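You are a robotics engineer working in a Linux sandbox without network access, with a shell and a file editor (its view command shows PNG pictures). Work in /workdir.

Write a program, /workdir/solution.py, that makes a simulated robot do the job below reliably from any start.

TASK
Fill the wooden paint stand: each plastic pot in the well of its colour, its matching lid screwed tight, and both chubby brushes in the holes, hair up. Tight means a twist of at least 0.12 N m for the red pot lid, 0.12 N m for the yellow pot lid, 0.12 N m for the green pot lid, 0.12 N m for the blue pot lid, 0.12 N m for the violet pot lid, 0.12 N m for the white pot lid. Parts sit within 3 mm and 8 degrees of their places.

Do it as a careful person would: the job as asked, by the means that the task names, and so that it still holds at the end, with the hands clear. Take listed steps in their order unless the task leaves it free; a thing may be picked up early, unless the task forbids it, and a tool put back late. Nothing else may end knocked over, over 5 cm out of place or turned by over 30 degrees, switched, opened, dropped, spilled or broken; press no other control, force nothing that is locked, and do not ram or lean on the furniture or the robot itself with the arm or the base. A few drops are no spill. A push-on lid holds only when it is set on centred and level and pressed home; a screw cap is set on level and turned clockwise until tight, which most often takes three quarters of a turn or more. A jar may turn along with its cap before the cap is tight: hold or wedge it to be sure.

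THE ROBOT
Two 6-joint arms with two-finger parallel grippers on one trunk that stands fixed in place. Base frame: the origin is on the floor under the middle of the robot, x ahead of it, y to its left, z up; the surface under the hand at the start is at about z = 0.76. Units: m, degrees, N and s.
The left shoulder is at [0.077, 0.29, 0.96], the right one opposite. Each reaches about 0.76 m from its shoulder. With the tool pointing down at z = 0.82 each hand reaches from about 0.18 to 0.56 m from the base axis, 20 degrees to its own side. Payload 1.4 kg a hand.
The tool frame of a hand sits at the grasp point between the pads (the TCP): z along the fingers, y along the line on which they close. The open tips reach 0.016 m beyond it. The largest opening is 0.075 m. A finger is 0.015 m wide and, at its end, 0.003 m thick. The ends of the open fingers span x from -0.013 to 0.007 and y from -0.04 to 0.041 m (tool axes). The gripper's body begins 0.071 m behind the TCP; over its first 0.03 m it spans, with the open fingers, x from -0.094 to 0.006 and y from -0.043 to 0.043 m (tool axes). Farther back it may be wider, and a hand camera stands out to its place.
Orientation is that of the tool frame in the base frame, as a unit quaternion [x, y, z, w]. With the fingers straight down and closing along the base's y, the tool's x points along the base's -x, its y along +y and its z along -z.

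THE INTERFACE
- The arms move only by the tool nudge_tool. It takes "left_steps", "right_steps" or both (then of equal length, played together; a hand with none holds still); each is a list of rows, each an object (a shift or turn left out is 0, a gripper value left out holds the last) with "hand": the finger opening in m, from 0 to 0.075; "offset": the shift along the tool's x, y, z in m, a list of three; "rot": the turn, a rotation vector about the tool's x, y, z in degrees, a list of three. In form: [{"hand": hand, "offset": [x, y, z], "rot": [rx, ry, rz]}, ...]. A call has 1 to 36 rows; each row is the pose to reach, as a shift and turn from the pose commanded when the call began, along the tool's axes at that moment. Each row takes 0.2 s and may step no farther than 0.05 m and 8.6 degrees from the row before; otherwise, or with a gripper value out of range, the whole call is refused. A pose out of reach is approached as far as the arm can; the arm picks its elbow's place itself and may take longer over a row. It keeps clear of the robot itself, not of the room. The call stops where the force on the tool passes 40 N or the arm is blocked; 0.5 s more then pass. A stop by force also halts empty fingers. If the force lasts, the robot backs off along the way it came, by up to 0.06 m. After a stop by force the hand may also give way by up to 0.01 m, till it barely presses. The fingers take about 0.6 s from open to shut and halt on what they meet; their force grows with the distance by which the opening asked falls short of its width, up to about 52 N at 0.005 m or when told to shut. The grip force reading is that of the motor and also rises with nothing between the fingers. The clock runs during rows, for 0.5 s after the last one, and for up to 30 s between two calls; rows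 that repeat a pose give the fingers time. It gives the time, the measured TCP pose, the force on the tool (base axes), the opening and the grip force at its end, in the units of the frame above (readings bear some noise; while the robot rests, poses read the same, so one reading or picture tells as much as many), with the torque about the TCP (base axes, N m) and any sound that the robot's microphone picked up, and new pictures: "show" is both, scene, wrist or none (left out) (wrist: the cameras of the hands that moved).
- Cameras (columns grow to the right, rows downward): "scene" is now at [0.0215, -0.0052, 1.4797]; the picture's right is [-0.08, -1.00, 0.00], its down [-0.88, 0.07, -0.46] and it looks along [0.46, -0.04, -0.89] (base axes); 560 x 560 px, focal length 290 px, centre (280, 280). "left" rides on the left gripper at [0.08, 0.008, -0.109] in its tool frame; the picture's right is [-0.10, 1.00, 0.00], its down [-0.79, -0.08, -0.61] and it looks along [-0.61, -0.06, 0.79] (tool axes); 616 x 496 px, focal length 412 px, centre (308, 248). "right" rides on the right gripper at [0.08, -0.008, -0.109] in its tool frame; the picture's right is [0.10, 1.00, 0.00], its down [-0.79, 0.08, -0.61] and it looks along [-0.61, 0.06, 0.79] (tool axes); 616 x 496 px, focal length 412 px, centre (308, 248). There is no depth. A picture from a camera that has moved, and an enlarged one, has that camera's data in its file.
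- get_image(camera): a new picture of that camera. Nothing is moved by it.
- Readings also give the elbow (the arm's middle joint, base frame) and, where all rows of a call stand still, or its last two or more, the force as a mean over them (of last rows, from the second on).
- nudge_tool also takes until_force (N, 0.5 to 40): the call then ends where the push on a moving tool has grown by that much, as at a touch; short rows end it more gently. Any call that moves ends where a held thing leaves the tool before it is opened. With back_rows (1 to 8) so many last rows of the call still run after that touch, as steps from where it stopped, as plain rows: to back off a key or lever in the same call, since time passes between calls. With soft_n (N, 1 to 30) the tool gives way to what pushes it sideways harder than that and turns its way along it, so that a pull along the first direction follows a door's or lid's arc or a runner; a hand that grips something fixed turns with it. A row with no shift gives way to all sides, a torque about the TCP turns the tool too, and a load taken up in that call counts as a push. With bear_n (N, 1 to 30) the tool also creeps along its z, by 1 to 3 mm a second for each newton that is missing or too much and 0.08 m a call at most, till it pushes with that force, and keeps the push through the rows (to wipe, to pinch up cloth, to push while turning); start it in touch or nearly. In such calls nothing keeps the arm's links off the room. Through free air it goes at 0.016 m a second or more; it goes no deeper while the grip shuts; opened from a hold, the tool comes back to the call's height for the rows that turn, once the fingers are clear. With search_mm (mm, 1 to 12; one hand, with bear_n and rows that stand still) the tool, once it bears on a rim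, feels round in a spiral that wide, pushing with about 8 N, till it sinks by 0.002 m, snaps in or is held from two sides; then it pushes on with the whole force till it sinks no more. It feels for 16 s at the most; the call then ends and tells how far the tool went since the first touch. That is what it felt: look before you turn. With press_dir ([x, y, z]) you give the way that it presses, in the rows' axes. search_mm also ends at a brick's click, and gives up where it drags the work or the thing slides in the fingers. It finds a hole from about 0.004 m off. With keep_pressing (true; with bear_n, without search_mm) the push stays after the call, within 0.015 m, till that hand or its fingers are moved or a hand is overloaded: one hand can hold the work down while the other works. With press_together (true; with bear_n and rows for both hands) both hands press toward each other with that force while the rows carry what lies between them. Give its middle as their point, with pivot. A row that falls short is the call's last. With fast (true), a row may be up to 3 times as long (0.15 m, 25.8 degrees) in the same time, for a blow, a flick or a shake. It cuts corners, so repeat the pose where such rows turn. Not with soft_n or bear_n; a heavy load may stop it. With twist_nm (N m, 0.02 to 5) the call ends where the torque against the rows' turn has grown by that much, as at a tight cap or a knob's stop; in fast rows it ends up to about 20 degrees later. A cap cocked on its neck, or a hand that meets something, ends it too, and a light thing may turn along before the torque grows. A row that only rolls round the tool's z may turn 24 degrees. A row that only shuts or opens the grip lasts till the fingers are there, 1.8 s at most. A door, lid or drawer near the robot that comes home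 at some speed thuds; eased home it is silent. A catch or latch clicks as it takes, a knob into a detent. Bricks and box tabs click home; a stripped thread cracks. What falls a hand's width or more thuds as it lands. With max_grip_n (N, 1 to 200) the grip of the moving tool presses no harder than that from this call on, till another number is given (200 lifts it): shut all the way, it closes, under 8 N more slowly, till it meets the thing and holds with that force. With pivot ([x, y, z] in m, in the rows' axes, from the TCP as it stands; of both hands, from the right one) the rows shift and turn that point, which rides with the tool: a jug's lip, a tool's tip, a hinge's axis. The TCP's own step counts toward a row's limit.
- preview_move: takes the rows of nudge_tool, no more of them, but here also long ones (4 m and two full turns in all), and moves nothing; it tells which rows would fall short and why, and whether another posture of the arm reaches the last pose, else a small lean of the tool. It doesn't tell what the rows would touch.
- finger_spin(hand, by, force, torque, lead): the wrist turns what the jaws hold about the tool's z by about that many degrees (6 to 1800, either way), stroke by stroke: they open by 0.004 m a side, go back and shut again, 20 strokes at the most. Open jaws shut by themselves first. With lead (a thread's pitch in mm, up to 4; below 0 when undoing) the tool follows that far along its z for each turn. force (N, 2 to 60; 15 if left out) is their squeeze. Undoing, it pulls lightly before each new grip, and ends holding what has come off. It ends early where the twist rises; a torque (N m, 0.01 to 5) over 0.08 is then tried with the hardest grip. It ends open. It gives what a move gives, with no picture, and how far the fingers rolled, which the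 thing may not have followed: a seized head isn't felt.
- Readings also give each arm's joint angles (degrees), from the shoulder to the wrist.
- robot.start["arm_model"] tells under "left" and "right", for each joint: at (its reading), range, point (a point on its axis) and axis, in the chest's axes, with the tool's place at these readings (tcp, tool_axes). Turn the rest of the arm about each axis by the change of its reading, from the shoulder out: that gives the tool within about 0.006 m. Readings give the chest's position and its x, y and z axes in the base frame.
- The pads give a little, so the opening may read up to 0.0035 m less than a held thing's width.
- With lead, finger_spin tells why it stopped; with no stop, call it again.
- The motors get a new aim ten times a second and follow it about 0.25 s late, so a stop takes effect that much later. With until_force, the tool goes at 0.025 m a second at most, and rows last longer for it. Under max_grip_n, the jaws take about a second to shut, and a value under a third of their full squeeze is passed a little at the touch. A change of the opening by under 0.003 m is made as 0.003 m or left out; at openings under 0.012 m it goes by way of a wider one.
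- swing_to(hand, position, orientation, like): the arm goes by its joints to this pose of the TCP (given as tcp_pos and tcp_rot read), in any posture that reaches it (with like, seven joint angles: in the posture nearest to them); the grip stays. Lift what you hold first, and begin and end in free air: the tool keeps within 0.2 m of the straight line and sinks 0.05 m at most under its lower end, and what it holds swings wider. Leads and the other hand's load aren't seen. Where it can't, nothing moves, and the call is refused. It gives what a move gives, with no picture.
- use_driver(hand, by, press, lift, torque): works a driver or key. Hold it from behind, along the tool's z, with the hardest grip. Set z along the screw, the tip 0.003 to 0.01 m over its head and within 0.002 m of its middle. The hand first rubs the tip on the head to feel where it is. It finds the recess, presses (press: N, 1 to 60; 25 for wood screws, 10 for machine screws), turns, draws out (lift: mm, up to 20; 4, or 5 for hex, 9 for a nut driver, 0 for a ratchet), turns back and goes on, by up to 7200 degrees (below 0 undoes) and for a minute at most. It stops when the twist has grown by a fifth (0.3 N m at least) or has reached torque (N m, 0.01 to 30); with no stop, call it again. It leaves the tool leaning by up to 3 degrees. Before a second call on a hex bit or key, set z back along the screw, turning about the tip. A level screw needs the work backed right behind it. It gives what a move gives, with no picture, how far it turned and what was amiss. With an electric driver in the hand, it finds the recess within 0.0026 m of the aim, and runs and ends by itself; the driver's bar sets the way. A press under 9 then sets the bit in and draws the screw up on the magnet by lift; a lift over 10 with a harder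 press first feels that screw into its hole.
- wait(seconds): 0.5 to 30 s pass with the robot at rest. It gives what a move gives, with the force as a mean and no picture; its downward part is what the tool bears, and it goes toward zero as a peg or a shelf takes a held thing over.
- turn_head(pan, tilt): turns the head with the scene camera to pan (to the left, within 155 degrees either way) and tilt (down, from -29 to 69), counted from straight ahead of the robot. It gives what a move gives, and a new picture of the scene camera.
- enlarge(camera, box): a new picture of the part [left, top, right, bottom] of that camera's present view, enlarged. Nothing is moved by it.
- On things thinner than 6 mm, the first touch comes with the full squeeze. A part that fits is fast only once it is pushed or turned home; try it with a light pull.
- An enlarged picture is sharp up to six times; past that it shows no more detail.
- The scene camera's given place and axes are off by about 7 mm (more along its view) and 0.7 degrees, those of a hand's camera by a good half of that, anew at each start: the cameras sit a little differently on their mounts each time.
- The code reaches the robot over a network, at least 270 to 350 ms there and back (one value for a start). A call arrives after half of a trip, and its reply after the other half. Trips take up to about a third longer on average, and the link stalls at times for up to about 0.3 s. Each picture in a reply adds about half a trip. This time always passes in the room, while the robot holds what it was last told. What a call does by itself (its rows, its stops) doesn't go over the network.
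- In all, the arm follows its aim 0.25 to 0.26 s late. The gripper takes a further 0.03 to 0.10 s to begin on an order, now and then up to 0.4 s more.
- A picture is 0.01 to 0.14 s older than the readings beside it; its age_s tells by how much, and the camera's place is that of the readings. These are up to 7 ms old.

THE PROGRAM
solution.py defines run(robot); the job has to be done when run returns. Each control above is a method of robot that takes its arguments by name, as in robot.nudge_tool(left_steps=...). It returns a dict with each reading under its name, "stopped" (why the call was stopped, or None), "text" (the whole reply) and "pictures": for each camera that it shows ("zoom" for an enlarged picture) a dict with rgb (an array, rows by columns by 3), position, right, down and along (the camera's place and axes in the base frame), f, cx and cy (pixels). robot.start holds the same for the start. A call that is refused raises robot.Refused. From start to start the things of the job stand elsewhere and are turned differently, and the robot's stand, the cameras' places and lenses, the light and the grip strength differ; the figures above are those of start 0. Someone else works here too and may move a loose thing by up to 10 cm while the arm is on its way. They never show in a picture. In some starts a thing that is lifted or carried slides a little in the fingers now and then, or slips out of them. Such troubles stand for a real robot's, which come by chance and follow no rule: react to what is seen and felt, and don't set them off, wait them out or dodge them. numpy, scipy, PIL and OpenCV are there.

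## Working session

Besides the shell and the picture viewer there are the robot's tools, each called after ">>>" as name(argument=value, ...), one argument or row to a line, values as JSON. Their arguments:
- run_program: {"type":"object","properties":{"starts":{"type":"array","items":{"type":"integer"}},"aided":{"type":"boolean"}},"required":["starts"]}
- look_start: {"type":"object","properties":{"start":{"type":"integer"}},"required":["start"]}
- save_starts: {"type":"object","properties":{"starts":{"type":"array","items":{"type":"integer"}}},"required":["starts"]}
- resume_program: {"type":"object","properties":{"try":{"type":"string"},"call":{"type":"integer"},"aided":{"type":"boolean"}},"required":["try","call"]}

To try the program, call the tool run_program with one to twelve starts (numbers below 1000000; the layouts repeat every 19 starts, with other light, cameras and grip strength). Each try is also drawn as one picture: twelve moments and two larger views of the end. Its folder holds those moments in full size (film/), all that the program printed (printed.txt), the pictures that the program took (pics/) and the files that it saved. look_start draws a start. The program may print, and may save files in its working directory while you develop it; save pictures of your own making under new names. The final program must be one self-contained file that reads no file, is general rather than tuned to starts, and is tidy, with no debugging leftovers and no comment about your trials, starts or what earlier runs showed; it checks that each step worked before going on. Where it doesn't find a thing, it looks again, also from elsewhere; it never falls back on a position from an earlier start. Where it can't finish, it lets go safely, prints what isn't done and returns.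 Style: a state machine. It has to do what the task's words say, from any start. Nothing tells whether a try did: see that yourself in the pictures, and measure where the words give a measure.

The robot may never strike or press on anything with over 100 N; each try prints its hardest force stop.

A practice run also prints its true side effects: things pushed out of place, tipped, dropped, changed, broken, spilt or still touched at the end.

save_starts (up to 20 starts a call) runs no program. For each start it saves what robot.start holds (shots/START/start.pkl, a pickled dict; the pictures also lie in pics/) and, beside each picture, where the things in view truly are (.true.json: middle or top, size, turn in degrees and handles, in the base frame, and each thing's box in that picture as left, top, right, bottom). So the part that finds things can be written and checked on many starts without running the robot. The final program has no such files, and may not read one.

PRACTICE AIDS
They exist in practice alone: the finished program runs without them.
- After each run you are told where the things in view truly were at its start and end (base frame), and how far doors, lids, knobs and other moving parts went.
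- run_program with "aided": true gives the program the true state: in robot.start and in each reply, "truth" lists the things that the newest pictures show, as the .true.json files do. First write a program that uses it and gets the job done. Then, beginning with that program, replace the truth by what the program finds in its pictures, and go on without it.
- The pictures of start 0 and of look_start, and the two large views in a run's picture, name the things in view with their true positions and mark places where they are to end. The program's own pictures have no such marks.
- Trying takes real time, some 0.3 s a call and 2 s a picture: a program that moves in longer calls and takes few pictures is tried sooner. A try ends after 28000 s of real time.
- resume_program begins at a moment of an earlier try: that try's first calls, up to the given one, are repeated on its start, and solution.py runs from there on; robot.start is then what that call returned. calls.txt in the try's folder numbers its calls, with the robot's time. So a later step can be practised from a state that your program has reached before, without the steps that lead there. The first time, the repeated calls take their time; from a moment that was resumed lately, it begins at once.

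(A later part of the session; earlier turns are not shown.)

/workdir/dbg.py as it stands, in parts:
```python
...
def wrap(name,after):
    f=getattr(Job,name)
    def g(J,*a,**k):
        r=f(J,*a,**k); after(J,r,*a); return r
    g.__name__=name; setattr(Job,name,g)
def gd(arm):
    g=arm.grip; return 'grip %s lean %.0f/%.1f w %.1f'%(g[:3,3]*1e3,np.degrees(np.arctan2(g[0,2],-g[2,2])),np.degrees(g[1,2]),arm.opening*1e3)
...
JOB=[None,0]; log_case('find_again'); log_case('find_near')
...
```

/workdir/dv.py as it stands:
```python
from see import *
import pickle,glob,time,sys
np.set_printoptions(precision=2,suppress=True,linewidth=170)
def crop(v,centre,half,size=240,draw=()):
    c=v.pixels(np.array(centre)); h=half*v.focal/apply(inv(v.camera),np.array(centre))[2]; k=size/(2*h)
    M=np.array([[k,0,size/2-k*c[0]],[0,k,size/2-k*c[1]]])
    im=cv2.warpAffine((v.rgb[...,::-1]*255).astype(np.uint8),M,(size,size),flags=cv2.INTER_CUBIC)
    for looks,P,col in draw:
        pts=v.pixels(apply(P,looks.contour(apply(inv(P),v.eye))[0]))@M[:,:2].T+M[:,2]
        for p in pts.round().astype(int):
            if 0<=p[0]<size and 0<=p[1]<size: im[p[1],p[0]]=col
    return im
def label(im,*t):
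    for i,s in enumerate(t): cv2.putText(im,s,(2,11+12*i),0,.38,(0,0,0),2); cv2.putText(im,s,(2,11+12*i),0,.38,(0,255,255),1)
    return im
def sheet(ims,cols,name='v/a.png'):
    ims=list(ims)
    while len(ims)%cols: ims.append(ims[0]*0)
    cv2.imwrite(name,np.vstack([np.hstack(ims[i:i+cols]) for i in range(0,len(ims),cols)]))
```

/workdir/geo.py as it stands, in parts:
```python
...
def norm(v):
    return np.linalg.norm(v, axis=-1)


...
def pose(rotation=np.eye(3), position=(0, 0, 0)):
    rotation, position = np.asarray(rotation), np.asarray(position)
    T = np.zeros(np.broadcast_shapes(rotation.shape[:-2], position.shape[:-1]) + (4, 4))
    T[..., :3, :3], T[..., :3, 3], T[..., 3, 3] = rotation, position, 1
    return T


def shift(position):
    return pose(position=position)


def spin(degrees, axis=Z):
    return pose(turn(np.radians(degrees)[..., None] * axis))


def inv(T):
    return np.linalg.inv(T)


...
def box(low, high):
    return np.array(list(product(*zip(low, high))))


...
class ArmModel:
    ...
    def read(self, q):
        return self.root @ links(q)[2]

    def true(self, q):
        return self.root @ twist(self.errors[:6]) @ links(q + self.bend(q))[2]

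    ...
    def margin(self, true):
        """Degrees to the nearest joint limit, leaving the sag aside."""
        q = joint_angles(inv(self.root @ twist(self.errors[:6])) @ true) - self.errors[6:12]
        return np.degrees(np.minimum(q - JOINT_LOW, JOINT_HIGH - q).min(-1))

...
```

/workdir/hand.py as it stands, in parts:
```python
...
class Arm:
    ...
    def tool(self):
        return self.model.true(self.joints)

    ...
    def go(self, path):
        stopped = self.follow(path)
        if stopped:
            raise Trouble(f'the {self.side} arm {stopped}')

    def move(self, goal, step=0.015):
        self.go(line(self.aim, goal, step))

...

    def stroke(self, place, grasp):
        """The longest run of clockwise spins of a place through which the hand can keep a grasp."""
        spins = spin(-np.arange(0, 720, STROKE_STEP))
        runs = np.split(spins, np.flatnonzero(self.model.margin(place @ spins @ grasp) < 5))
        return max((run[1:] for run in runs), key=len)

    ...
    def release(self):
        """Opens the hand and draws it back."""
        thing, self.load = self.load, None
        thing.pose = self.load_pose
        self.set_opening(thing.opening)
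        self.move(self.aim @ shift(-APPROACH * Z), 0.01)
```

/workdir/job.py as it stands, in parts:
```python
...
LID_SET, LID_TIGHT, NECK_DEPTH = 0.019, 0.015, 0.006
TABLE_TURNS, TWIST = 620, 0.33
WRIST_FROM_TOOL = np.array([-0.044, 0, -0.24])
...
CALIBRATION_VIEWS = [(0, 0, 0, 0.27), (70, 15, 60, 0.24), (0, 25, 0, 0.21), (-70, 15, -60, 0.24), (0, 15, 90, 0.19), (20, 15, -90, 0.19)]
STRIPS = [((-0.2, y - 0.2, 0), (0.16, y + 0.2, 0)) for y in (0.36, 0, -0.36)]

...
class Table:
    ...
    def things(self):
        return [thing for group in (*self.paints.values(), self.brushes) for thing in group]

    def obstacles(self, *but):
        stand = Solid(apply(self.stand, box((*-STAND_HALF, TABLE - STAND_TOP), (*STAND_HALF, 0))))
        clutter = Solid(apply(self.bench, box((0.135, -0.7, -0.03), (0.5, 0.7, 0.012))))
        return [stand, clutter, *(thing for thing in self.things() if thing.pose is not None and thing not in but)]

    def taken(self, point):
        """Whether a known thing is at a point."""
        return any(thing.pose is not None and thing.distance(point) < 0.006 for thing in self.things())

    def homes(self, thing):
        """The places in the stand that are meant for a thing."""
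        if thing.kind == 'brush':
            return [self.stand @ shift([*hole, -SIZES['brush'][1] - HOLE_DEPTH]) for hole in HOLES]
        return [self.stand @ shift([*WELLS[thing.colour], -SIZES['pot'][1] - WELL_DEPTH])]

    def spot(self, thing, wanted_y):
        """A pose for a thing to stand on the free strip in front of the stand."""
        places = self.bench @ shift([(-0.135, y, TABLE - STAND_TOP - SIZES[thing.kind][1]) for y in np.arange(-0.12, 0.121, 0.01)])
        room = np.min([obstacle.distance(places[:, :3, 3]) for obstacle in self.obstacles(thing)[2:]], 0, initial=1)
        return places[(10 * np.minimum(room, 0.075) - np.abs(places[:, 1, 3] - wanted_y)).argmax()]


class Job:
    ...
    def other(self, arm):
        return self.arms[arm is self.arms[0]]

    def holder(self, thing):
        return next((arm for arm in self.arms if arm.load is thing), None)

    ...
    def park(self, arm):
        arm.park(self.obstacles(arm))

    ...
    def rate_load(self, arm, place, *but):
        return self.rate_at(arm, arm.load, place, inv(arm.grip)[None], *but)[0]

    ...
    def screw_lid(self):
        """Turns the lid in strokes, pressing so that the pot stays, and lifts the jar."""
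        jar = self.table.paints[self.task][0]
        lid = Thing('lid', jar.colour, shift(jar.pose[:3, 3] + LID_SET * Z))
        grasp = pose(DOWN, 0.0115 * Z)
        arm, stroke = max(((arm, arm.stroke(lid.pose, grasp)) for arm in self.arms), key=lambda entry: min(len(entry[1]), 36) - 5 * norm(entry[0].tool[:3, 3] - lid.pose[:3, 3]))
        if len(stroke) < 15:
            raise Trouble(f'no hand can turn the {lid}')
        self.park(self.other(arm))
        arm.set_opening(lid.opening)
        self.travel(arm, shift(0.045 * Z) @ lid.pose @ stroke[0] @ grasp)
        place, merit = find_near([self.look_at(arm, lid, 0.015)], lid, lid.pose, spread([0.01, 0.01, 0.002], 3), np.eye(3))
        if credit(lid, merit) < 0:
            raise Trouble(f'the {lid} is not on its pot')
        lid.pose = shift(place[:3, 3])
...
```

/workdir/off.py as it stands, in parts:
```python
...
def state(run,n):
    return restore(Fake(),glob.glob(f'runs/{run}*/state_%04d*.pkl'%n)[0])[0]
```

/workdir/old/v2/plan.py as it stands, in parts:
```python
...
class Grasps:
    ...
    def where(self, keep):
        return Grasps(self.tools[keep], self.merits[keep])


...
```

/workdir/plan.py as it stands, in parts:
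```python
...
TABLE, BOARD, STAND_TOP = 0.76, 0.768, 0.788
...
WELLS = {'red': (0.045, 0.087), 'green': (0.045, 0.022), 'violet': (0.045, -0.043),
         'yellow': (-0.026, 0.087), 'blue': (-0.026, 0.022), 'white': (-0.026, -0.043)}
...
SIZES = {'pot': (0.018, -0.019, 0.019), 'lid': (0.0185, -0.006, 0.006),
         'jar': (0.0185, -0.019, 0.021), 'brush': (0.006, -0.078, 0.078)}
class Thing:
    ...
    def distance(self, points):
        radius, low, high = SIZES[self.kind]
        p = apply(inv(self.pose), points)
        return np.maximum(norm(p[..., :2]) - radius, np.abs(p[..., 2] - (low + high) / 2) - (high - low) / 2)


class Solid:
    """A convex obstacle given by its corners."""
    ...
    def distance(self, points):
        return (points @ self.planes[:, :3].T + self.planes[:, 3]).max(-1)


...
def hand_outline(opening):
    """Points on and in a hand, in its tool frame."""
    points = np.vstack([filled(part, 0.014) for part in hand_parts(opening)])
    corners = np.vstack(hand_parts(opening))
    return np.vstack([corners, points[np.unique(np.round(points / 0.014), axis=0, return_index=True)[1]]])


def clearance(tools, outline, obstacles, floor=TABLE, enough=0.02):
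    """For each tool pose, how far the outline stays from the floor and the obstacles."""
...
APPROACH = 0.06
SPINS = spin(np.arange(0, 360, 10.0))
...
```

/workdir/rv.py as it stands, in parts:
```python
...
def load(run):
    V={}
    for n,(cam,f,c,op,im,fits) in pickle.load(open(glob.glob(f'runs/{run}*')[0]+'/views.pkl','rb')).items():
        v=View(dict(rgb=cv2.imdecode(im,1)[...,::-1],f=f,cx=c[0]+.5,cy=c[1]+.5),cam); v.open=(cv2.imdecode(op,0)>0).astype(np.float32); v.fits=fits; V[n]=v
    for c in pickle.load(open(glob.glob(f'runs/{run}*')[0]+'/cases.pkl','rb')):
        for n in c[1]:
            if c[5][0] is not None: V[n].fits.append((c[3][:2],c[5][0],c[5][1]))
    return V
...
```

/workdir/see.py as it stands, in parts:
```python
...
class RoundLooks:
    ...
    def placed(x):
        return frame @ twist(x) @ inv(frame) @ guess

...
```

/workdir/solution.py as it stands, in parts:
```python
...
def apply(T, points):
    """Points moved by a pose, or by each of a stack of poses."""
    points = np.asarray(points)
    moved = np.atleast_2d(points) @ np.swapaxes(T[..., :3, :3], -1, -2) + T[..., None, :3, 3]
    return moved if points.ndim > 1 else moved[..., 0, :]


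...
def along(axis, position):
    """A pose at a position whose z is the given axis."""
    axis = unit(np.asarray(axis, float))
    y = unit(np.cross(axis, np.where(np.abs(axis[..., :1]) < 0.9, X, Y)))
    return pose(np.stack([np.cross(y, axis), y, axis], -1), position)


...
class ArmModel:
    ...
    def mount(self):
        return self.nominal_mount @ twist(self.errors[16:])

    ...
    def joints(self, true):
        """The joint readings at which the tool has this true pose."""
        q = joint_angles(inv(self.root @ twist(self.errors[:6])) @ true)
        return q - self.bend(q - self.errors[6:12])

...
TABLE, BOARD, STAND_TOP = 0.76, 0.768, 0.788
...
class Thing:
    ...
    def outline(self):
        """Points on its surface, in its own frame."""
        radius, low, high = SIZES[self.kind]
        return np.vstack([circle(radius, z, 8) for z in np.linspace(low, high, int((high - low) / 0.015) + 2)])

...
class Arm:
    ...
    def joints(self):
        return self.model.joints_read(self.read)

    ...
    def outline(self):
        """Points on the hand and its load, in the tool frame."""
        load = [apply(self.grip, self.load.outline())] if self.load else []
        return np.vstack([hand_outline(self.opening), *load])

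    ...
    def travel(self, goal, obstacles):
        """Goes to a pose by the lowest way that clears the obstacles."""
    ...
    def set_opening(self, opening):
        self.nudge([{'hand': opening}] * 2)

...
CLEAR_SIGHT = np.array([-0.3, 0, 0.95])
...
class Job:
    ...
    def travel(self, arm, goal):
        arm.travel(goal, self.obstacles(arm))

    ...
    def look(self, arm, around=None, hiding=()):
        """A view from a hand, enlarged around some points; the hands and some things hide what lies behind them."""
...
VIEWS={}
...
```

```bash
cd /workdir && sed -n 420,530p job.py; cat dbg.py; cat mk.sh build.sh; cat off.py; cat x1.py; cat rv.py
```

```text
        view = self.look(arm, apply(pot.pose, pot.outline() * 1.7))
        if credit(pot, find_again([view], pot, self.table.stand)[1]) > 0:
            arm.load, arm.grip = lid, arm.grip @ shift(LID_TIGHT * Z)
            self.table.paints[self.task] = [pot, lid]
            raise Trouble(f'the {lid} has not taken hold')
        self.measure_load(arm)
        return self.tighten_lid

    def tighten_lid(self):
        """One hand holds the pot from below and feels the twist while the other turns the lid."""
        jar = self.table.paints[self.task][0]
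        arm, grasps = self.holder(jar), GRASPS['jar'][0]
        helper = self.other(arm)
        self.meet(arm, np.where((grasps[:, 2, 2] > 0.999) & (grasps[:, 2, 3] < 0), 0, -np.inf), 150)
        helper.settle()
        axis, start, idle = arm.load_pose, arm.aim, helper.torque
        turned = twisted = 0
        while twisted < TWIST and turned < 140:
            turned += 4 if twisted < 0.08 else 1.5
            arm.go([axis @ spin(-turned) @ inv(axis) @ start])
            twisted = abs(helper.torque - idle)
            print('   twist', turned, round(twisted, 2))
        arm.move(axis @ spin(4 - turned) @ inv(axis) @ start)
        helper.release()
        self.park(helper)
        if twisted < TWIST:
            raise Trouble(f'the {jar.colour} lid does not come tight')
        self.tight.add(self.task)
        return self.seat_jar

    def seat_jar(self):
        jar = self.table.paints[self.task][0]
        home = self.table.homes(jar)[0]
        arm = self.bring(jar, home)
        home = self.hover(arm, home, 0.045)
        for _ in range(4):
            self.measure_load(arm)
            goal = inv(self.anchor(self.look(arm, None, [jar, *self.done]))) @ home
            if self.insert(arm, goal, WELL_DEPTH):
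                arm.release()
                self.done.add(jar)
                return self.survey
            arm.move(shift(0.045 * Z) @ home @ inv(arm.grip), 0.005)
        raise Trouble(f'the {jar} does not go into its well')

    def plant_brush(self):
        """Stands a brush in a hole while the other hand's camera watches its end."""
        brush = self.task
        home = next(home for home in self.table.homes(brush) if not self.table.taken(home[:3, 3]))
        arm = self.bring(brush, home)
        helper = self.other(arm)
        home = self.hover(arm, home, HOLE_DEPTH + 0.04)
        self.measure_load(arm)
        for _ in range(4):
            arm.glide(shift((HOLE_DEPTH + 0.016) * Z) @ aligned(arm.load_pose, home) @ inv(arm.grip))
            end, views = apply(arm.load_pose, -0.07 * Z), []
            for _ in range(2):
                self.go_to_see(helper, end, [view.eye for view in views], helper.tool, tilts=(40, 50, 60, 70))
                view = self.look(helper, end + box((-0.07, -0.07, -0.03), (0.07, 0.07, 0.08)), self.done)
                view.camera = self.anchor(view) @ view.camera
                views.append(view)
            place, support, _ = fit(views, looks_of(brush), arm.load_pose, spread(0.005, 3), reach=0.006)
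            print('   brush', round(support, 2), (apply(place, -0.078 * Z) - apply(arm.load_pose, -0.078 * Z)) * 1e3)
            arm.grip = inv(arm.tool) @ place
            if self.insert(arm, home, HOLE_DEPTH):
                arm.release()
                self.done.add(brush)
                return self.survey
        raise Trouble(f'the {brush} does not go into its hole')

    def let_go(self):
        """Sets down what the hands hold, and clears them."""
        for arm in self.arms:
            thing = arm.load
            if thing and (arm.opening < thing.radius or self.other(arm).load is thing):
                arm.release()
            elif thing:
                arm.move(shift(0.03 * Z) @ arm.tool, 0.008)
                spot = self.table.spot(thing, 0.05 * arm.sign)
                lying = shift([*spot[:2, 3], TABLE + thing.radius]) @ spin(np.array([90.0, 270, 0, 180])) @ spin(90.0, Y)
                places = list(lying[:2]) if thing.kind == 'brush' else [spot, *lying, spot @ spin(180.0, Y)]
                goal = self.hover(arm, max(places, key=lambda place: np.isfinite(self.rate_load(arm, place).max())), 0.02)
                arm.glide(goal @ inv(arm.grip))
                arm.press(0.005)
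                arm.release()
            else:
                arm.set_opening(max(arm.opening, 0.053))
        return self.survey if self.table else self.set_up

    def run(self, state):
        while state:
            try:
                state = state()
            except (Trouble, self.robot.Refused) as trouble:
                print('trouble:', trouble)
                self.troubles[self.task] += 1
                state = self.let_go if sum(self.troubles.values()) < 6 else None


def run(robot):
    job = Job(robot)
    job.run(job.set_up)
from job import *
# ---- development harness (never part of the final program)
import pickle,time,os,glob,traceback
np.set_printoptions(precision=1,suppress=True,linewidth=170)
RESUME=None
class Proxy:
    def __init__(s,robot,n=0): s.r=robot; s.n=n; s.start=robot.start; s.Refused=robot.Refused; s.truth={}; s.note(robot.start)
    def note(s,r):
        for t in r.get('truth',[]) or []:
            s.truth[t['name']+(str(t['centre']) if 'chubby' in t['name'] else '')]=dict(t,n=s.n)
    def __getattr__(s,k):
        f=getattr(s.r,k)
        def call(**kw):
            s.n+=1; r=f(**kw); s.note(r); s.last=r
            if r.get('stopped') or 'hear' in r['text'] or 'sound' in r['text'].lower(): print('  #%d'%s.n,k,r.get('stopped'),[l for l in r['text'].split('\n') if 'hear' in l or 'sound' in l.lower()])
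            return r
        return call
def truth_of(P,th,kind=None):
    kind=kind or th.kind; name={'pot':'%s paint pot','jar':'%s paint pot','lid':'%s pot lid','brush':'%s paintbrush'}[kind]%th.colour
    c=[t for k,t in P.truth.items() if t['name']==name and t['n']>=P.n-1]
    return min(c,key=lambda t:norm(np.array(t['centre'])-th.pose[:3,3])) if c else None
def cmp(J,th):
    t=truth_of(J.robot,th)
    return 'm%.2f '%JOB[1]+('' if t is None else 'err %s tilt %.0f/%d'%((th.pose[:3,3]-t['centre']-J.off)*1e3,angle(th.pose[:3,2],Z),t['tilt']))
def wrap(name,after):
    f=getattr(Job,name)
    def g(J,*a,**k):
        r=f(J,*a,**k); after(J,r,*a); return r
    g.__name__=name; setattr(Job,name,g)
def gd(arm):
    g=arm.grip; return 'grip %s lean %.0f/%.1f w %.1f'%(g[:3,3]*1e3,np.degrees(np.arctan2(g[0,2],-g[2,2])),np.degrees(g[1,2]),arm.opening*1e3)
wrap('find_resting',lambda J,r,views,th:print('  #%d rest'%J.robot.n,th,len(views),th.pose[:3,3]*1e3,cmp(J,th)))
wrap('find_held',lambda J,r,views,h,l:print('  #%d held'%J.robot.n,h.side,h.load,len(views),'moved',(inv(h.tool)@h.load.pose-h.grip)[:3,3]*1e3,'%.1f deg'%angle(h.load.pose[:3,2],h.load_pose[:3,2]),cmp(J,h.load)))
wrap('take',lambda J,r,arm,th,*a:print('  #%d take'%J.robot.n,arm.side,th,r and gd(arm)))
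wrap('anchor',lambda J,r,v:print('  #%d anchor'%J.robot.n,(apply(r,J.table.stand[:3,3])-J.table.stand[:3,3])*1e3,np.degrees(untwist(r)[3:])))
wrap('insert',lambda J,r,arm,goal,d:print('  #%d INSERT'%J.robot.n,arm.side,arm.load,r,(arm.load_pose-goal)[:3,3]*1e3,'tilt %.1f'%angle(arm.load_pose[:3,2],Z),gd(arm)))
wrap('set_down',lambda J,r,arm,goal:print('  #%d down'%J.robot.n,arm.side,goal[:3,3]*1e3))
_view=Camera.view
def view(c,*a,**k):
    v=_view(c,*a,**k); v.n=c.robot.n
    VIEWS[v.n]=(v.camera.copy(),v.focal,v.centre,cv2.imencode('.png',(v.open*255).astype(np.uint8))[1],cv2.imencode('.jpg',(v.rgb[...,::-1]*255).round().astype(np.uint8),[1,97,cv2.IMWRITE_JPEG_SAMPLING_FACTOR,cv2.IMWRITE_JPEG_SAMPLING_FACTOR_444])[1],[])
    return v
Camera.view=view
_fit=fit
def fit(views,looks,guess,*a,**k):
    r=_fit(views,looks,guess,*a,**k)
    for v in views:
        if hasattr(v,'n'): VIEWS[v.n][5].append((getattr(looks,'of','stand'),r[0],r[1]))
    return r
CASES=[]
def log_case(name):
    f=globals()[name]
    def g(views,thing,*a):
        r=f(views,thing,*a); t=thing.pose is not None and truth_of(JOB[0].robot,thing)
        CASES.append((name,[v.n for v in views],[v.camera for v in views],(thing.kind,thing.colour,thing.pose),a,r,t and (np.array(t['centre'])+JOB[0].off,t['tilt']))); JOB[1]=r[1]; return r
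    globals()[name]=g
JOB=[None,0]; log_case('find_again'); log_case('find_near')
_looks_of=looks_of
def looks_of(th):
    l=_looks_of(th); l.of=(th.kind,th.colour); return l
VIEWS={}
def snapshot(J,state):
    r=J.robot
    def pid(o):
        return 'robot' if o is r else None
    with open('state_%04d_%s.pkl'%(r.n,state.__name__),'wb') as f:
        arms=[{k:v for k,v in vars(a).items() if k not in('robot','model','load','readings')}|{'errors':a.model.errors,'mount':a.model.nominal_mount,'load':a.load and J.table.things().index(a.load)} for a in J.arms]
        T=J.table; th=T.things() if T else []
        pickle.dump(dict(state=state.__name__,n=r.n,arms=arms,off=J.off,readings={k:v for k,v in J.arms[0].readings.items() if k not in('pictures','truth')},
          firsts={k:c.first for k,c in J.cameras.items()},head=J.head,task=J.task if not isinstance(J.task,Thing) else th.index(J.task),
          table=T and dict(bench=T.bench,stand=T.stand,things=[(t.kind,t.colour,t.pose) for t in th]),
          cal=[a.side for a in J.calibrated],done=[th.index(t) for t in J.done],covered=J.covered,tight=J.tight),f)
def restore(robot,file):
    D=pickle.load(open(file,'rb')); P=Proxy(robot,D['n']); P.start=dict(D['readings'],pictures=D['firsts'])
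    J=Job(P); T=J.table=Table(D['table']['bench']); T.stand=D['table']['stand']; th=[Thing(*t) for t in D['table']['things']]
    T.paints={c:[t for t in th if t.colour==c] for c in WELLS}; T.brushes=[t for t in th if t.kind=='brush']
    for a,d in zip(J.arms,D['arms']):
        a.model.errors,a.model.nominal_mount=d.pop('errors'),d.pop('mount'); l=d.pop('load'); vars(a).update(d); a.load=None if l is None else th[l]
    J.off,J.head,J.covered,J.tight=D['off'],D['head'],D['covered'],D['tight']; J.task=th[D['task']] if isinstance(D['task'],int) else D['task']
    J.calibrated={a for a in J.arms if a.side in D['cal']}; J.done={th[i] for i in D['done']}
    return J,getattr(J,D['state'])
def run(robot):
    if RESUME: J,state=restore(robot,glob.glob(RESUME)[0])
    else: J=Job(Proxy(robot)); J.off=np.zeros(3); state=J.set_up
    JOB[0]=J; t0=time.time(); names=('set_up survey calibrate choose stage_pot set_lid screw_lid tighten_lid seat_jar plant_brush let_go look_around').split()
    for name in names:
        if not hasattr(Job,name): continue
        def make(f,name):
            def g(J):
                if name!='choose': snapshot(J,g); print('#%d %s %s t=%.0f real=%.0f'%(J.robot.n,name,J.task or '',J.arms[0].readings['time'],time.time()-t0))
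                r=f(J)
                if name=='set_up':
                    t=J.robot.truth.get('paint stand'); s=J.table.stand[:3,3]
                    J.off=s-np.r_[t['centre'][:2] if t else (round((s[0]-.365)/.05)*.05+.365,round(s[1]/.05)*.05),.788]; print('  stand',s*1e3,'off',J.off*1e3)
                if name=='survey': print('  lost',[str(t) for t in J.table.things() if t.pose is None])
                if STOP and STOP(J,name): return None
                return r
            g.__name__=name; return g
        setattr(Job,name,make(getattr(Job,name),name))
    first=getattr(J,state.__name__); J.set_up_=J.set_up
    try: J.run(first)
    except Exception: print(traceback.format_exc())
    finally:
        pickle.dump(VIEWS,open('views.pkl','wb')); pickle.dump(CASES,open('cases.pkl','wb'))
        print('END #%d t=%.0f real=%.0f done %d troubles %d'%(J.robot.n,J.arms[0].readings['time'],time.time()-t0,len(J.done),sum(J.troubles.values())))
STOP=None
#!/bin/bash
# mk.sh [extra python lines...] : dev build
./build.sh geo.py plan.py hand.py see.py job.py dbg.py
for l in "$@"; do echo "$l" >> solution.py; done
python3 -m pyflakes solution.py 2>/dev/null | grep -v redefinition; python3 -c "import ast;ast.parse(open('solution.py').read())"
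#!/bin/bash
# usage: build.sh files...  -> solution.py
cat "$@" | grep -v -E "^from (geo|lib|vis|see|hand|plan|job) import" > solution.py
# offline restore of a logged state
import sys,glob,types,re
src=open('solution.py').read(); exec(src)
class Fake:
    Refused=RuntimeError; start={}
def state(run,n):
    return restore(Fake(),glob.glob(f'runs/{run}*/state_%04d*.pkl'%n)[0])[0]
def tighten_lid(self):
        jar = self.table.paints[self.task][0]
        arm, grasps = self.holder(jar), GRASPS['jar'][0]
        helper = self.other(arm); P=self.robot
        self.meet(arm, np.where((grasps[:, 2, 2] > 0.999) & (grasps[:, 2, 3] < 0), 0, -np.inf), 150)
        helper.settle()
        axis, start = arm.load_pose, arm.aim
        print('rel x', angle(arm.tool[:3,0],helper.tool[:3,0]))
        q0=[a.joints for a in (arm,helper)]; T0=[a.tool for a in (arm,helper)]
        for turned in np.arange(0,46,2.):
            arm.go([axis @ spin(-turned) @ inv(axis) @ start])
            P.enlarge(camera=helper.side,box=[200,150,400,310]); a,b=P.truth[jar.colour+' paint pot'],P.truth[jar.colour+' pot lid']
            rolls=[np.degrees(untwist(inv(t)@x.tool)[5]) for t,x in zip(T0,(arm,helper))]
            print('%2d Mturn %.2f Mhold %.2f roll %.1f %.1f'%(turned,arm.torque,helper.torque,*rolls),'dq6 %.1f %.1f'%tuple(np.degrees((x.joints-q)[5]) for q,x in zip(q0,(arm,helper))),np.array(helper.readings[helper.side+'_force'])@helper.read[:3,:3],'yaw',a['yaw'],b['yaw'],'w %.1f %.1f'%(arm.opening*1e3,helper.opening*1e3))
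Job.tighten_lid=tighten_lid
# rv.py RUN n n n ... : show logged views with the last fit drawn
from dv import *
def load(run):
    V={}
    for n,(cam,f,c,op,im,fits) in pickle.load(open(glob.glob(f'runs/{run}*')[0]+'/views.pkl','rb')).items():
        v=View(dict(rgb=cv2.imdecode(im,1)[...,::-1],f=f,cx=c[0]+.5,cy=c[1]+.5),cam); v.open=(cv2.imdecode(op,0)>0).astype(np.float32); v.fits=fits; V[n]=v
    for c in pickle.load(open(glob.glob(f'runs/{run}*')[0]+'/cases.pkl','rb')):
        for n in c[1]:
            if c[5][0] is not None: V[n].fits.append((c[3][:2],c[5][0],c[5][1]))
    return V
def show(v,fits=None,w=420,text=''):
    im=(v.rgb[...,::-1]*255).astype(np.uint8).copy(); k=w/im.shape[1]; im=cv2.resize(im,None,fx=k,fy=k,interpolation=cv2.INTER_AREA)
    op=cv2.resize(v.open,im.shape[1::-1]); im[(op>0.05)&(op<.95)]=(0,255,0)
    for of,P,s in (v.fits[-1:] if fits is None else fits):
        looks=StandLooks() if of=='stand' else looks_of(Thing(*of,None))
        for p in ((v.pixels(apply(P,looks.contour(apply(inv(P),v.eye))[0]))+.5)*k-.5).round().astype(int):
            if 0<=p[0]<im.shape[1] and 0<=p[1]<im.shape[0]: im[p[1]:p[1]+2,p[0]:p[0]+2]=(0,255,255)
        text+=' %.2f'%s
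    out=np.zeros((int(w*496/616)+1,w,3),np.uint8) if v.rgb.shape[0]!=v.rgb.shape[1] else np.zeros((w,w,3),np.uint8); out[:im.shape[0]]=im[:out.shape[0]]
    return label(out,text)
if __name__=='__main__':
    V=load(sys.argv[1]); ns=[]
    for a in sys.argv[2:]:
        lo,hi=map(int,(a+'-'+a).split('-')[:2]); ns+=[n for n in V if lo<=n<=hi]
    w=420 if len(ns)<=9 else 320
    ims=[show(V[n],w=w,text=str(n)) for n in ns]; h=max(i.shape[0] for i in ims)
    sheet([np.pad(i,((0,h-i.shape[0]),(0,0),(0,0))) for i in ims],min(len(ims),3 if len(ns)<=9 else 4))
```

View /workdir/start0/pics/000_scene.png

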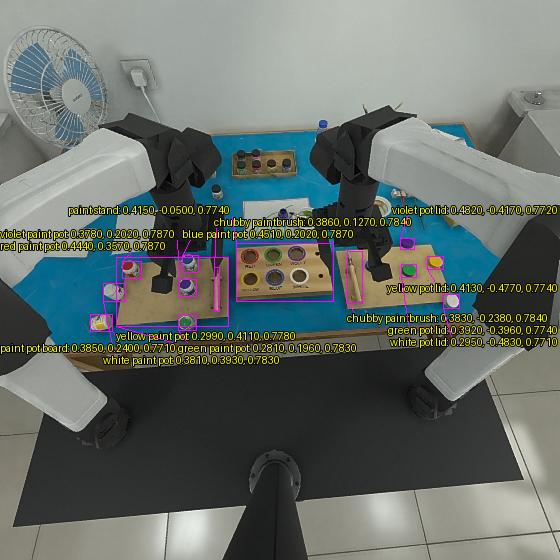

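```bash
cd /workdir && mkdir -p old/v3 && cp geo.py plan.py hand.py see.py job.py dbg.py old/v3/ && python3 - <<'E'
import re
s=open('job.py').read()
s=s.replace("""        return [stand, clutter, *(thing for thing in self.things() if thing.pose is not None and thing not in but)]
""","""        return [TRUNK, stand, clutter, *self.placed(*but)]
""")
s=s.replace("""    def obstacles(self, *but):
        stand =""","""    def placed(self, *but):
        return [thing for thing in self.things() if thing.pose is not None and thing not in but]

    def obstacles(self, *but):
        stand =""")
s=s.replace("return any(thing.pose is not None and thing.distance(point) < 0.006 for thing in self.things())","return any(thing.distance(point) < 0.006 for thing in self.placed())")
s=s.replace("""        places = self.bench @ shift([(-0.135, y, TABLE - STAND_TOP - SIZES[thing.kind][1]) for y in np.arange(-0.12, 0.121, 0.01)])
        room = np.min([obstacle.distance(places[:, :3, 3]) for obstacle in self.obstacles(thing)[2:]], 0, initial=1)
""","""        x, z = np.clip(0.26 - self.bench[0, 3], -0.135, -0.115), TABLE - STAND_TOP - SIZES[thing.kind][1]
        places = self.bench @ shift([(x, y, z) for y in np.arange(-0.12, 0.121, 0.01)])
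        room = np.min([other.distance(places[:, :3, 3]) for other in self.placed(thing)], 0, initial=1)
""")
s=s.replace("TABLE_TURNS, TWIST = 620, 0.33","TABLE_TURNS, TWIST = 620, 0.35")
s=s.replace("""STRIPS = [""","""TRUNK = Solid(box((-0.2, -0.45, 0.7), (0.162, 0.45, 0.865)))
STRIPS = [""")
s=s.replace("""        arm, stroke = max(((arm, arm.stroke(lid.pose, grasp)) for arm in self.arms), key=lambda entry: min(len(entry[1]), 36) - 5 * norm(entry[0].tool[:3, 3] - lid.pose[:3, 3]))
""","""        strokes = {arm: arm.stroke(lid.pose, grasp, self.table.obstacles(jar)) for arm in self.arms}
        arm = max(self.arms, key=lambda arm: min(len(strokes[arm]), 36) - 5 * norm(arm.tool[:3, 3] - lid.pose[:3, 3]))
        stroke = strokes[arm]
""")
s=s.replace("""        turned = twisted = 0
        while twisted < TWIST and turned < 140:
            turned += 4 if twisted < 0.08 else 1.5
            arm.go([axis @ spin(-turned) @ inv(axis) @ start])
            twisted = abs(helper.torque - idle)
            print('   twist', turned, round(twisted, 2))
        arm.move(axis @ spin(4 - turned) @ inv(axis) @ start)
        helper.release()
        self.park(helper)
        if twisted < TWIST:
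""","""        turned, twists, tight = 0, [0], False
        while not tight and turned < 140:
            turned += 3 if twists[-1] < 0.12 else 1.5
            arm.go([axis @ spin(-turned) @ inv(axis) @ start])
            twists.append(abs(helper.torque - idle))
            tight = twists[-1] > TWIST or min(twists[-14:]) > 0.22
        arm.move(axis @ spin(4 - turned) @ inv(axis) @ start)
        helper.release()
        self.park(helper)
        self.twists = twists
        if not tight:
""")
open('job.py','w').write(s)
s=open('hand.py').read()
s=s.replace("""    def stroke(self, place, grasp):""","""    def stroke(self, place, grasp, obstacles):""")
s=s.replace("""        runs = np.split(spins, np.flatnonzero(self.model.margin(place @ spins @ grasp) < 5))
""","""        tools = place @ spins @ grasp
        barred = (self.model.margin(tools) < 5) | (clearance(tools, hand_outline(0.053), obstacles) < 0.004)
        runs = np.split(spins, np.flatnonzero(barred))
""")
open('hand.py','w').write(s)
s=open('dbg.py').read()
s=s.replace("wrap('set_down'","wrap('tighten_lid',lambda J,r:print('  twists',len(J.twists),' '.join('%d'%(100*t) for t in J.twists[-22:])))\nwrap('set_down'")
open('dbg.py','w').write(s)
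E
ls runs/021*/ ; tail -30 runs/021*/printed.txt; ls runs
```

```text
calls.txt
cases.pkl
film
film.png
pics
printed.txt
solution.py
state_0000_set_up.pkl
state_0006_survey.pkl
state_0009_calibrate.pkl
state_0030_calibrate.pkl
state_0051_stage_pot.pkl
state_0077_set_lid.pkl
state_0114_screw_lid.pkl
state_0156_tighten_lid.pkl
state_0191_seat_jar.pkl
state_0208_let_go.pkl
state_0210_survey.pkl
state_0215_stage_pot.pkl
state_0242_set_lid.pkl
state_0277_screw_lid.pkl
state_0320_tighten_lid.pkl
state_0324_let_go.pkl
views.pkl
   twist 23.5 0.24
   twist 25.0 0.34
#191 seat_jar red t=418 real=206
  #195 held right red jar 1 moved [-0.1  0.1  0.2] 0.3 deg m0.79 err [-0.2 -0.2 -1.9] tilt 0/1
  #201 down right [284.    3.6 779. ]
trouble: the red jar is not where it was
#208 let_go red t=461 real=224
#210 survey red t=464 real=225
  lost []
#215 stage_pot green t=474 real=233
  #220 rest green pot 1 [320.3 262.9 788.5] m0.72 err [-1.7  2.5  1.5] tilt 0/0
  #223 rest green pot 2 [320.2 263.  788. ] m0.62 err [-1.7  2.5  1. ] tilt 0/0
  #230 take left green pot grip [0.8 0.  5.4] lean -0/-0.0 w 34.6
  #233 held left green pot 1 moved [-0.8 -0.   1.2] 1.0 deg m0.85 err [-1.6  1.3 -0.2] tilt 2/0
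  #236 held left green pot 1 moved [-0.2 -0.   0.3] 0.1 deg m0.79 err [-1.2 -1.1 -1.2] tilt 0/2
  #242 down left [284.5 -86.4 779. ]
#242 set_lid green t=528 real=254
  #249 rest green lid 1 [ 411.6 -238.5  773.6] m0.72 err [ 2.7 -1.9 -0.4] tilt 0/0
  #252 rest green lid 2 [ 410.1 -239.1  773. ] m0.78 err [ 1.1 -2.5 -1. ] tilt 0/0
  #259 take right green lid grip [-1.3  0.  11.7] lean 0/-0.0 w 35.8
  #262 held right green lid 1 moved [-0.6 -0.1  0.2] 1.7 deg m0.94 err [ 1.5 -1.5 -1.4] tilt 2/0
  #265 held right green lid 1 moved [ 0.1 -0.1 -0.1] 0.1 deg m0.89 err [-0.3 -0.5 -1.7] tilt 0/1
  #267 rest green pot 1 [286.7 -84.9 779.7] m0.67 err [-0.2 -0.3  0.7] tilt 0/0
  #275 INSERT right green lid True [-0.6 -0.5 -1.7] tilt 0.2 grip [-1.8 -0.2 11.8] lean -1/-0.0 w 35.8
#277 screw_lid green t=590 real=282
  #320 held right green jar 1 moved [-0.6 -0.  -0.6] 1.2 deg m0.68 err [ 0.2 -0.1 -3.1] tilt 2/2
#320 tighten_lid green t=696 real=332
trouble: the green jar is not seen in the right hand
#324 let_go green t=708 real=339
END #334 t=730 real=348 done 0 troubles 2
002_start1
003_start0
004_start0
004_start3
005_start0
006_start0
007_start0
008_start0
009_start0
010_start0
011_start0
012_start0
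012_start5
013_start3
014_start0
014_start6
015_start0
015_start6
016_start0
016_start6
017_start10
017_start15
017_start16
017_start4
017_start5
018_start2
019_start2
020_start2
021_start2
022_start2
023_start5
```

```bash
cd /workdir && ./mk.sh && cat > t18.py <<'E'
exec(open('off.py').read())
J=state('021',191)
T=J.table; print(T.stand[:3,3])
jar=T.paints['red'][0]; arm=J.holder(jar); print(gd(arm))
for c in WELLS:
    jar.colour=c; home=T.homes(jar)[0]
    print(c,home[:3,3]*1e3,J.rate_load(arm,home).max(), arm.model.margin(home@SPINS@inv(arm.grip)).max(), arm.model.margin(home@SPINS@inv(arm.grip)@shift(-APPROACH*Z)).max())
E
python3 t18.py; python3 rv.py 021 191-208; cat runs/021*/calls.txt | sed -n 190,210p | cut -c1-150
```

```text
[0.4 0.  0.8]
grip [-0.3 -0.3 28.6] lean 1/0.6 w 35.8
red [463.4  91.7 794. ] -inf -13.809113455187399 -13.809113455187399
green [463.8  26.7 794. ] -inf 9.728586943913516 -1.0070582497607876
violet [464.2 -38.3 794. ] 2.3779167329843482 19.92601661028551 10.535000795812179
yellow [392.4  91.3 794. ] 1.755052321658021 13.011040088659877 3.060627859896251
blue [392.8  26.3 794. ] 2.5 22.00145506291582 12.623257750248493
white [393.2 -38.7 794. ] 2.5 28.742412965680394 18.95671581236943
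190 413.5 s nudge_tool
191 417.8 s nudge_tool
192 423.9 s nudge_tool
193 427.8 s nudge_tool
194 429.1 s wait
195 429.5 s enlarge
196 431.1 s nudge_tool
197 432.3 s nudge_tool
198 433.4 s nudge_tool
199 435.0 s nudge_tool
200 436.3 s nudge_tool
201 438.3 s nudge_tool
202 444.4 s nudge_tool
203 447.6 s nudge_tool
204 448.9 s nudge_tool
205 455.1 s nudge_tool
206 459.4 s nudge_tool
207 460.7 s wait
208 461.1 s enlarge
209 462.9 s nudge_tool
210 464.2 s nudge_tool
```

View /workdir/v/a.png

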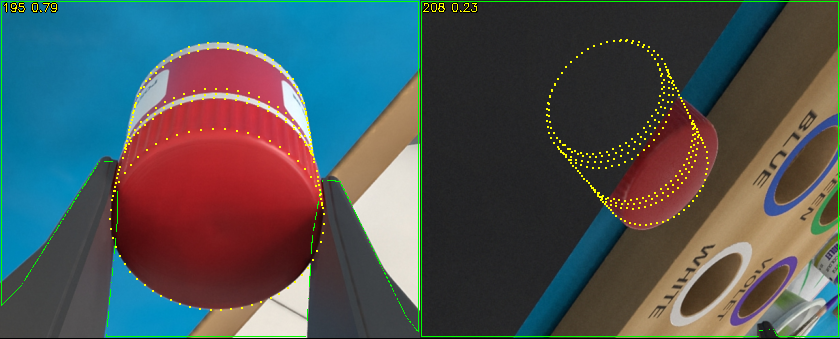

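```bash
cd /workdir && python3 - <<'E'
s=open('dbg.py').read()
s=s.replace("    JOB[0]=J; t0","    if PRE: state=PRE(J) or state\n    JOB[0]=J; t0")
s=s.replace("RESUME=None\n","RESUME=PRE=None\n")
s+='''
def brush_first(J,k=0):
    J.task=J.table.brushes[k]; return J.plant_brush
'''
open('dbg.py','w').write(s)
E
./mk.sh "RESUME='/workdir/runs/021*/state_0051*.pkl'" "PRE=brush_first" "STOP=lambda J,n:len(J.done)>0 or sum(J.troubles.values())>0"
```

```text
(no output)
```

>>> resume_program(
  try="021_start2",
  call=51,
  aided=true,
)

```text
start 2: the program ran to its end; ended at 171 s after 17 calls; force stops 0; side effects: none; picture: runs/024_start2/film.png
truly, at the start (base frame, m): red paint pot middle [0.461, 0.356, 0.787], turned 59.0 degrees; yellow paint pot middle [0.359, 0.438, 0.787], turned 10.0 degrees; green paint pot middle [0.318, 0.256, 0.787], turned -175.0 degrees; blue paint pot middle [0.476, 0.289, 0.787], turned 36.0 degrees; violet paint pot middle [0.345, 0.381, 0.787], turned -25.0 degrees; white paint pot middle [0.473, 0.43, 0.787], turned -160.0 degrees; chubby paintbrush middle [0.397, 0.192, 0.784], turned -94.0 degrees; chubby paintbrush middle [0.407, -0.176, 0.784], turned -93.0 degrees; red pot lid middle [0.318, -0.223, 0.774], turned 175.0 degrees; yellow pot lid middle [0.475, -0.428, 0.772], turned 179.0 degrees; green pot lid middle [0.405, -0.241, 0.774], turned -7.0 degrees; blue pot lid middle [0.432, -0.318, 0.774], turned 113.0 degrees; violet pot lid middle [0.464, -0.257, 0.774], turned 92.0 degrees; white pot lid middle [0.34, -0.403, 0.774], turned 37.0 degrees; paint stand middle [0.415, 0.0, 0.774], turned -90.0 degrees; paint pot board middle [0.405, 0.305, 0.771], turned -94.0 degrees
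truly, at the end (base frame, m): red paint pot middle [0.461, 0.356, 0.787], turned 59.0 degrees; yellow paint pot middle [0.359, 0.438, 0.787], turned 10.0 degrees; green paint pot middle [0.318, 0.256, 0.787], turned -175.0 degrees; blue paint pot middle [0.476, 0.289, 0.787], turned 36.0 degrees; violet paint pot middle [0.345, 0.381, 0.787], turned -25.0 degrees; white paint pot middle [0.473, 0.43, 0.787], turned -160.0 degrees; chubby paintbrush middle [0.397, 0.192, 0.784], turned -94.0 degrees; chubby paintbrush middle [0.407, -0.173, 0.784], turned -93.0 degrees; red pot lid middle [0.318, -0.22, 0.774], turned 176.0 degrees; green pot lid middle [0.405, -0.238, 0.774], turned -7.0 degrees; blue pot lid middle [0.432, -0.314, 0.774], turned 113.0 degrees; violet pot lid middle [0.464, -0.254, 0.774], turned 92.0 degrees; white pot lid middle [0.341, -0.399, 0.774], turned 36.0 degrees; lid board middle [0.402, -0.283, 0.771], turned -93.0 degrees; wide flat paintbrush middle [0.563, -0.119, 0.794], turned 64.0 degrees; paint stand middle [0.415, 0.0, 0.774], turned -90.0 degrees
#51 plant_brush chubby brush t=136 real=0
  #56 rest chubby brush 1 [ 408.1 -177.3  780.1] m0.71 err [-2.9 -5.7 -3.9] tilt 88/90
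  #59 rest chubby brush 2 [ 405.4 -172.3  780.2] m0.67 err [-5.6 -0.8 -3.8] tilt 85/90
trouble: the right hand does not hold the chubby brush
#66 let_go chubby brush t=168 real=15
END #68 t=171 real=17 done 0 troubles 1
```

```bash
cd /workdir && python3 rv.py 024 50-70; cat runs/024*/calls.txt | tail -20; ls runs/024*/film
```

```text
49 127.1 s get_image
50 133.2 s nudge_tool
51 136.0 s nudge_tool
52 138.2 s nudge_tool
53 144.2 s nudge_tool
54 146.2 s nudge_tool
55 147.6 s wait
56 147.9 s enlarge
57 152.1 s nudge_tool
58 153.5 s wait
59 153.8 s enlarge
60 155.7 s nudge_tool
61 156.9 s nudge_tool
62 158.1 s nudge_tool
63 159.4 s nudge_tool
64 160.7 s nudge_tool
65 162.0 s nudge_tool
66 168.1 s nudge_tool
67 169.3 s nudge_tool
68 170.8 s nudge_tool
00_0s.png
01_13s.png
02_35s.png
03_52s.png
04_67s.png
05_80s.png
06_98s.png
07_112s.png
08_127s.png
09_144s.png
10_161s.png
11_171s.png
```

View /workdir/v/a.png

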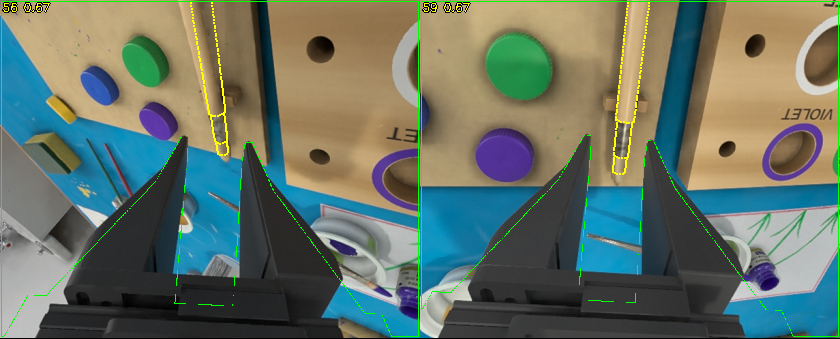

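View /workdir/runs/024_start2/film.png

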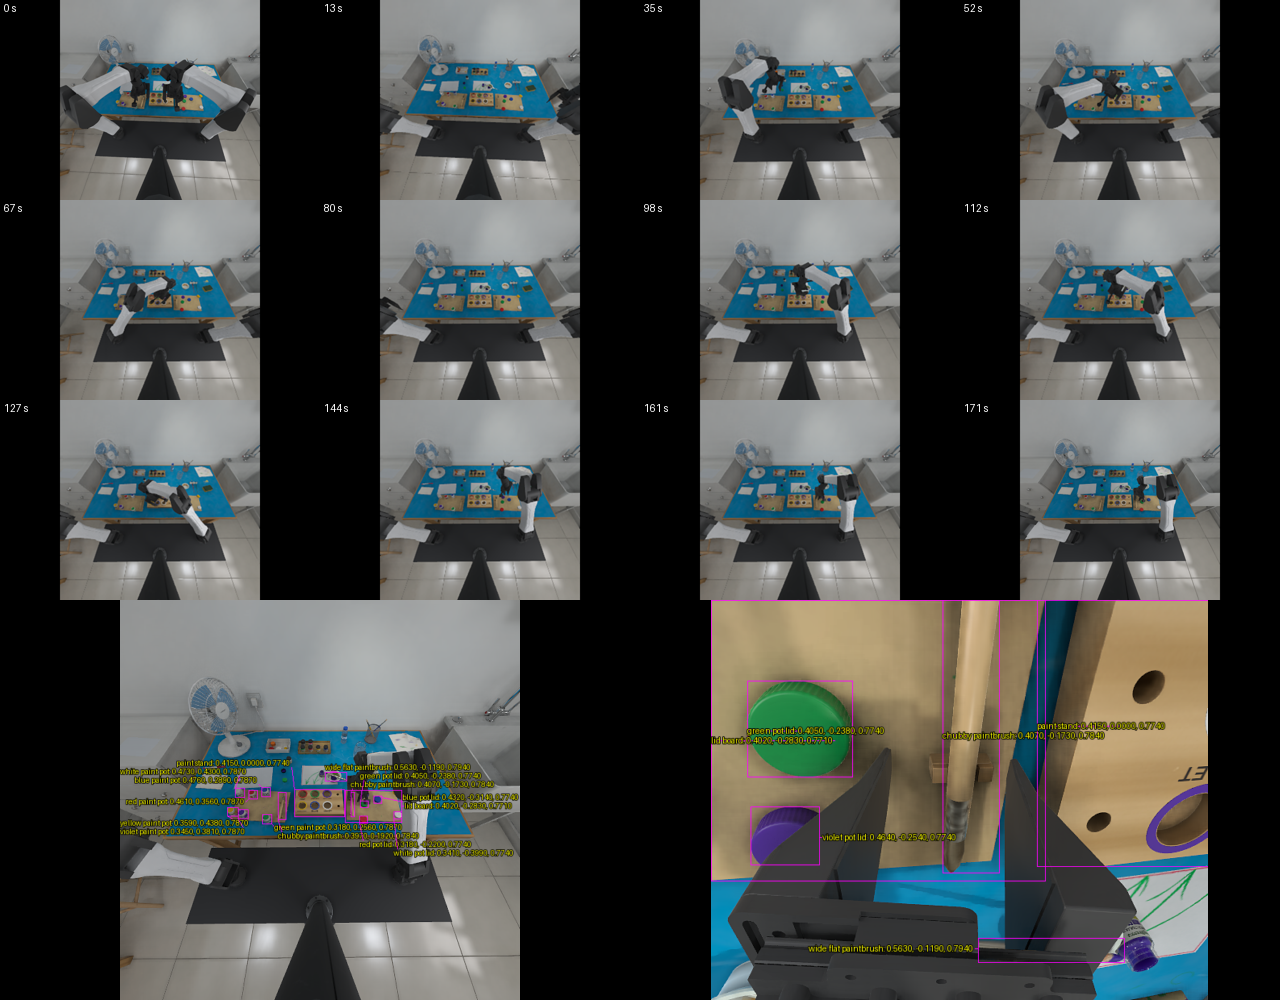

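```bash
cd /workdir && ls runs/024*/pics | tail; python3 - <<'E'
import glob,json
for f in sorted(glob.glob('shots/2/pics/*.true.json'))[:3]:
    d=json.load(open(f)); 
    d=d if isinstance(d,list) else d.get('things',d)
    for t in d:
        if 'brush' in t['name'] or 'board' in t['name']: print(f[-22:],t)
E
```

```text
075_zoom.json
075_zoom.png
079_zoom.json
079_zoom.png
ics/000_left.true.json {'name': 'chubby paintbrush', 'centre': [0.397, 0.192, 0.784], 'size': [0.012, 0.012, 0.156], 'yaw': -94.0, 'tilt': 90, 'foot_top_z': [0.777, 0.791], 'box': [361, 82, 398, 240]}
ics/000_left.true.json {'name': 'chubby paintbrush', 'centre': [0.407, -0.176, 0.784], 'size': [0.012, 0.012, 0.156], 'yaw': -93.0, 'tilt': 90, 'foot_top_z': [0.777, 0.791], 'box': [0, 204, 24, 252]}
ics/000_left.true.json {'name': 'paint pot board', 'centre': [0.405, 0.305, 0.771], 'size': [0.28, 0.18, 0.022], 'yaw': -94.0, 'tilt': 0, 'foot_top_z': [0.76, 0.782], 'box': [337, 56, 616, 247]}
cs/000_right.true.json {'name': 'chubby paintbrush', 'centre': [0.397, 0.192, 0.784], 'size': [0.012, 0.012, 0.156], 'yaw': -94.0, 'tilt': 90, 'foot_top_z': [0.777, 0.791], 'box': [503, 126, 590, 254]}
cs/000_right.true.json {'name': 'chubby paintbrush', 'centre': [0.407, -0.176, 0.784], 'size': [0.012, 0.012, 0.156], 'yaw': -93.0, 'tilt': 90, 'foot_top_z': [0.777, 0.791], 'box': [166, 110, 185, 191]}
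cs/000_right.true.json {'name': 'paint pot board', 'centre': [0.405, 0.305, 0.771], 'size': [0.28, 0.18, 0.022], 'yaw': -94.0, 'tilt': 0, 'foot_top_z': [0.76, 0.782], 'box': [473, 101, 616, 264]}
cs/000_scene.true.json {'name': 'chubby paintbrush', 'centre': [0.397, 0.192, 0.784], 'size': [0.012, 0.012, 0.156], 'yaw': -94.0, 'tilt': 90, 'foot_top_z': [0.777, 0.791], 'box': [226, 266, 237, 300]}
cs/000_scene.true.json {'name': 'chubby paintbrush', 'centre': [0.407, -0.176, 0.784], 'size': [0.012, 0.012, 0.156], 'yaw': -93.0, 'tilt': 90, 'foot_top_z': [0.777, 0.791]}
cs/000_scene.true.json {'name': 'paint pot board', 'centre': [0.405, 0.305, 0.771], 'size': [0.28, 0.18, 0.022], 'yaw': -94.0, 'tilt': 0, 'foot_top_z': [0.76, 0.782], 'box': [160, 257, 242, 306]}
```

```bash
cd /workdir && cat > x3.py <<'E'
def probe(J):
    JOB[0]=J; arm=J.arms[1]; arm.set_opening(0.075)
    c=np.array([0.407,-0.176,0.784])+J.off; d=apply(spin(-3.),X)
    for tgt,tilt,az,dist in [(c,0,180,.2),(c,50,-90,.2),(c,65,-100,.2),(c+.04*d,60,-100,.17),(c-.04*d,60,-100,.17),(c+.03*d,45,180,.17),(c+.04*d,20,-90,.17),(c-.04*d,20,-90,.17),
                    (apply(J.table.stand,[-.03,-.1,0]),12,-90,.17),(apply(J.table.stand,[-.03,-.1,0]),22,180,.17),(apply(J.table.stand,[-.03,-.1,0]),30,-90,.17)]:
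        e=np.array([np.sin(np.radians(tilt))*np.cos(np.radians(az)),np.sin(np.radians(tilt))*np.sin(np.radians(az)),np.cos(np.radians(tilt))])
        sight=pose(along(CLEAR_SIGHT,np.zeros(3))[:3,:3],arm.model.mount[:3,3])
        tools=along(-e,tgt)@SPINS@shift(-dist*Z)@inv(sight)
        m=arm.model.margin(tools); cl=clearance(tools,arm.outline(),J.obstacles(arm),BOARD,0.03)
        sc=np.where((m>2)&(cl>0.01),-norm(arm.model.joints(tools)-arm.joints),-99)
        if sc.max()<-50: print('no',tilt,az); continue
        J.travel(arm,tools[sc.argmax()]); v=J.look(arm); r=.085 if tgt is c else .04 if tgt[2]<.787 else .015
        v2=J.look(arm,tgt+box((-r,-.01,-.015),(r,.01,.01))); print(v.n,v2.n,tilt,az)
    pickle.dump(VIEWS,open('views.pkl','wb')); pickle.dump([],open('cases.pkl','wb')); raise SystemExit
def PRE(J):
    try: probe(J)
    except SystemExit: pass
    return J.choose
Job.choose=lambda J:None
E
./mk.sh "RESUME='/workdir/runs/021*/state_0051*.pkl'"; cat x3.py >> solution.py
```

```text
(no output)
```

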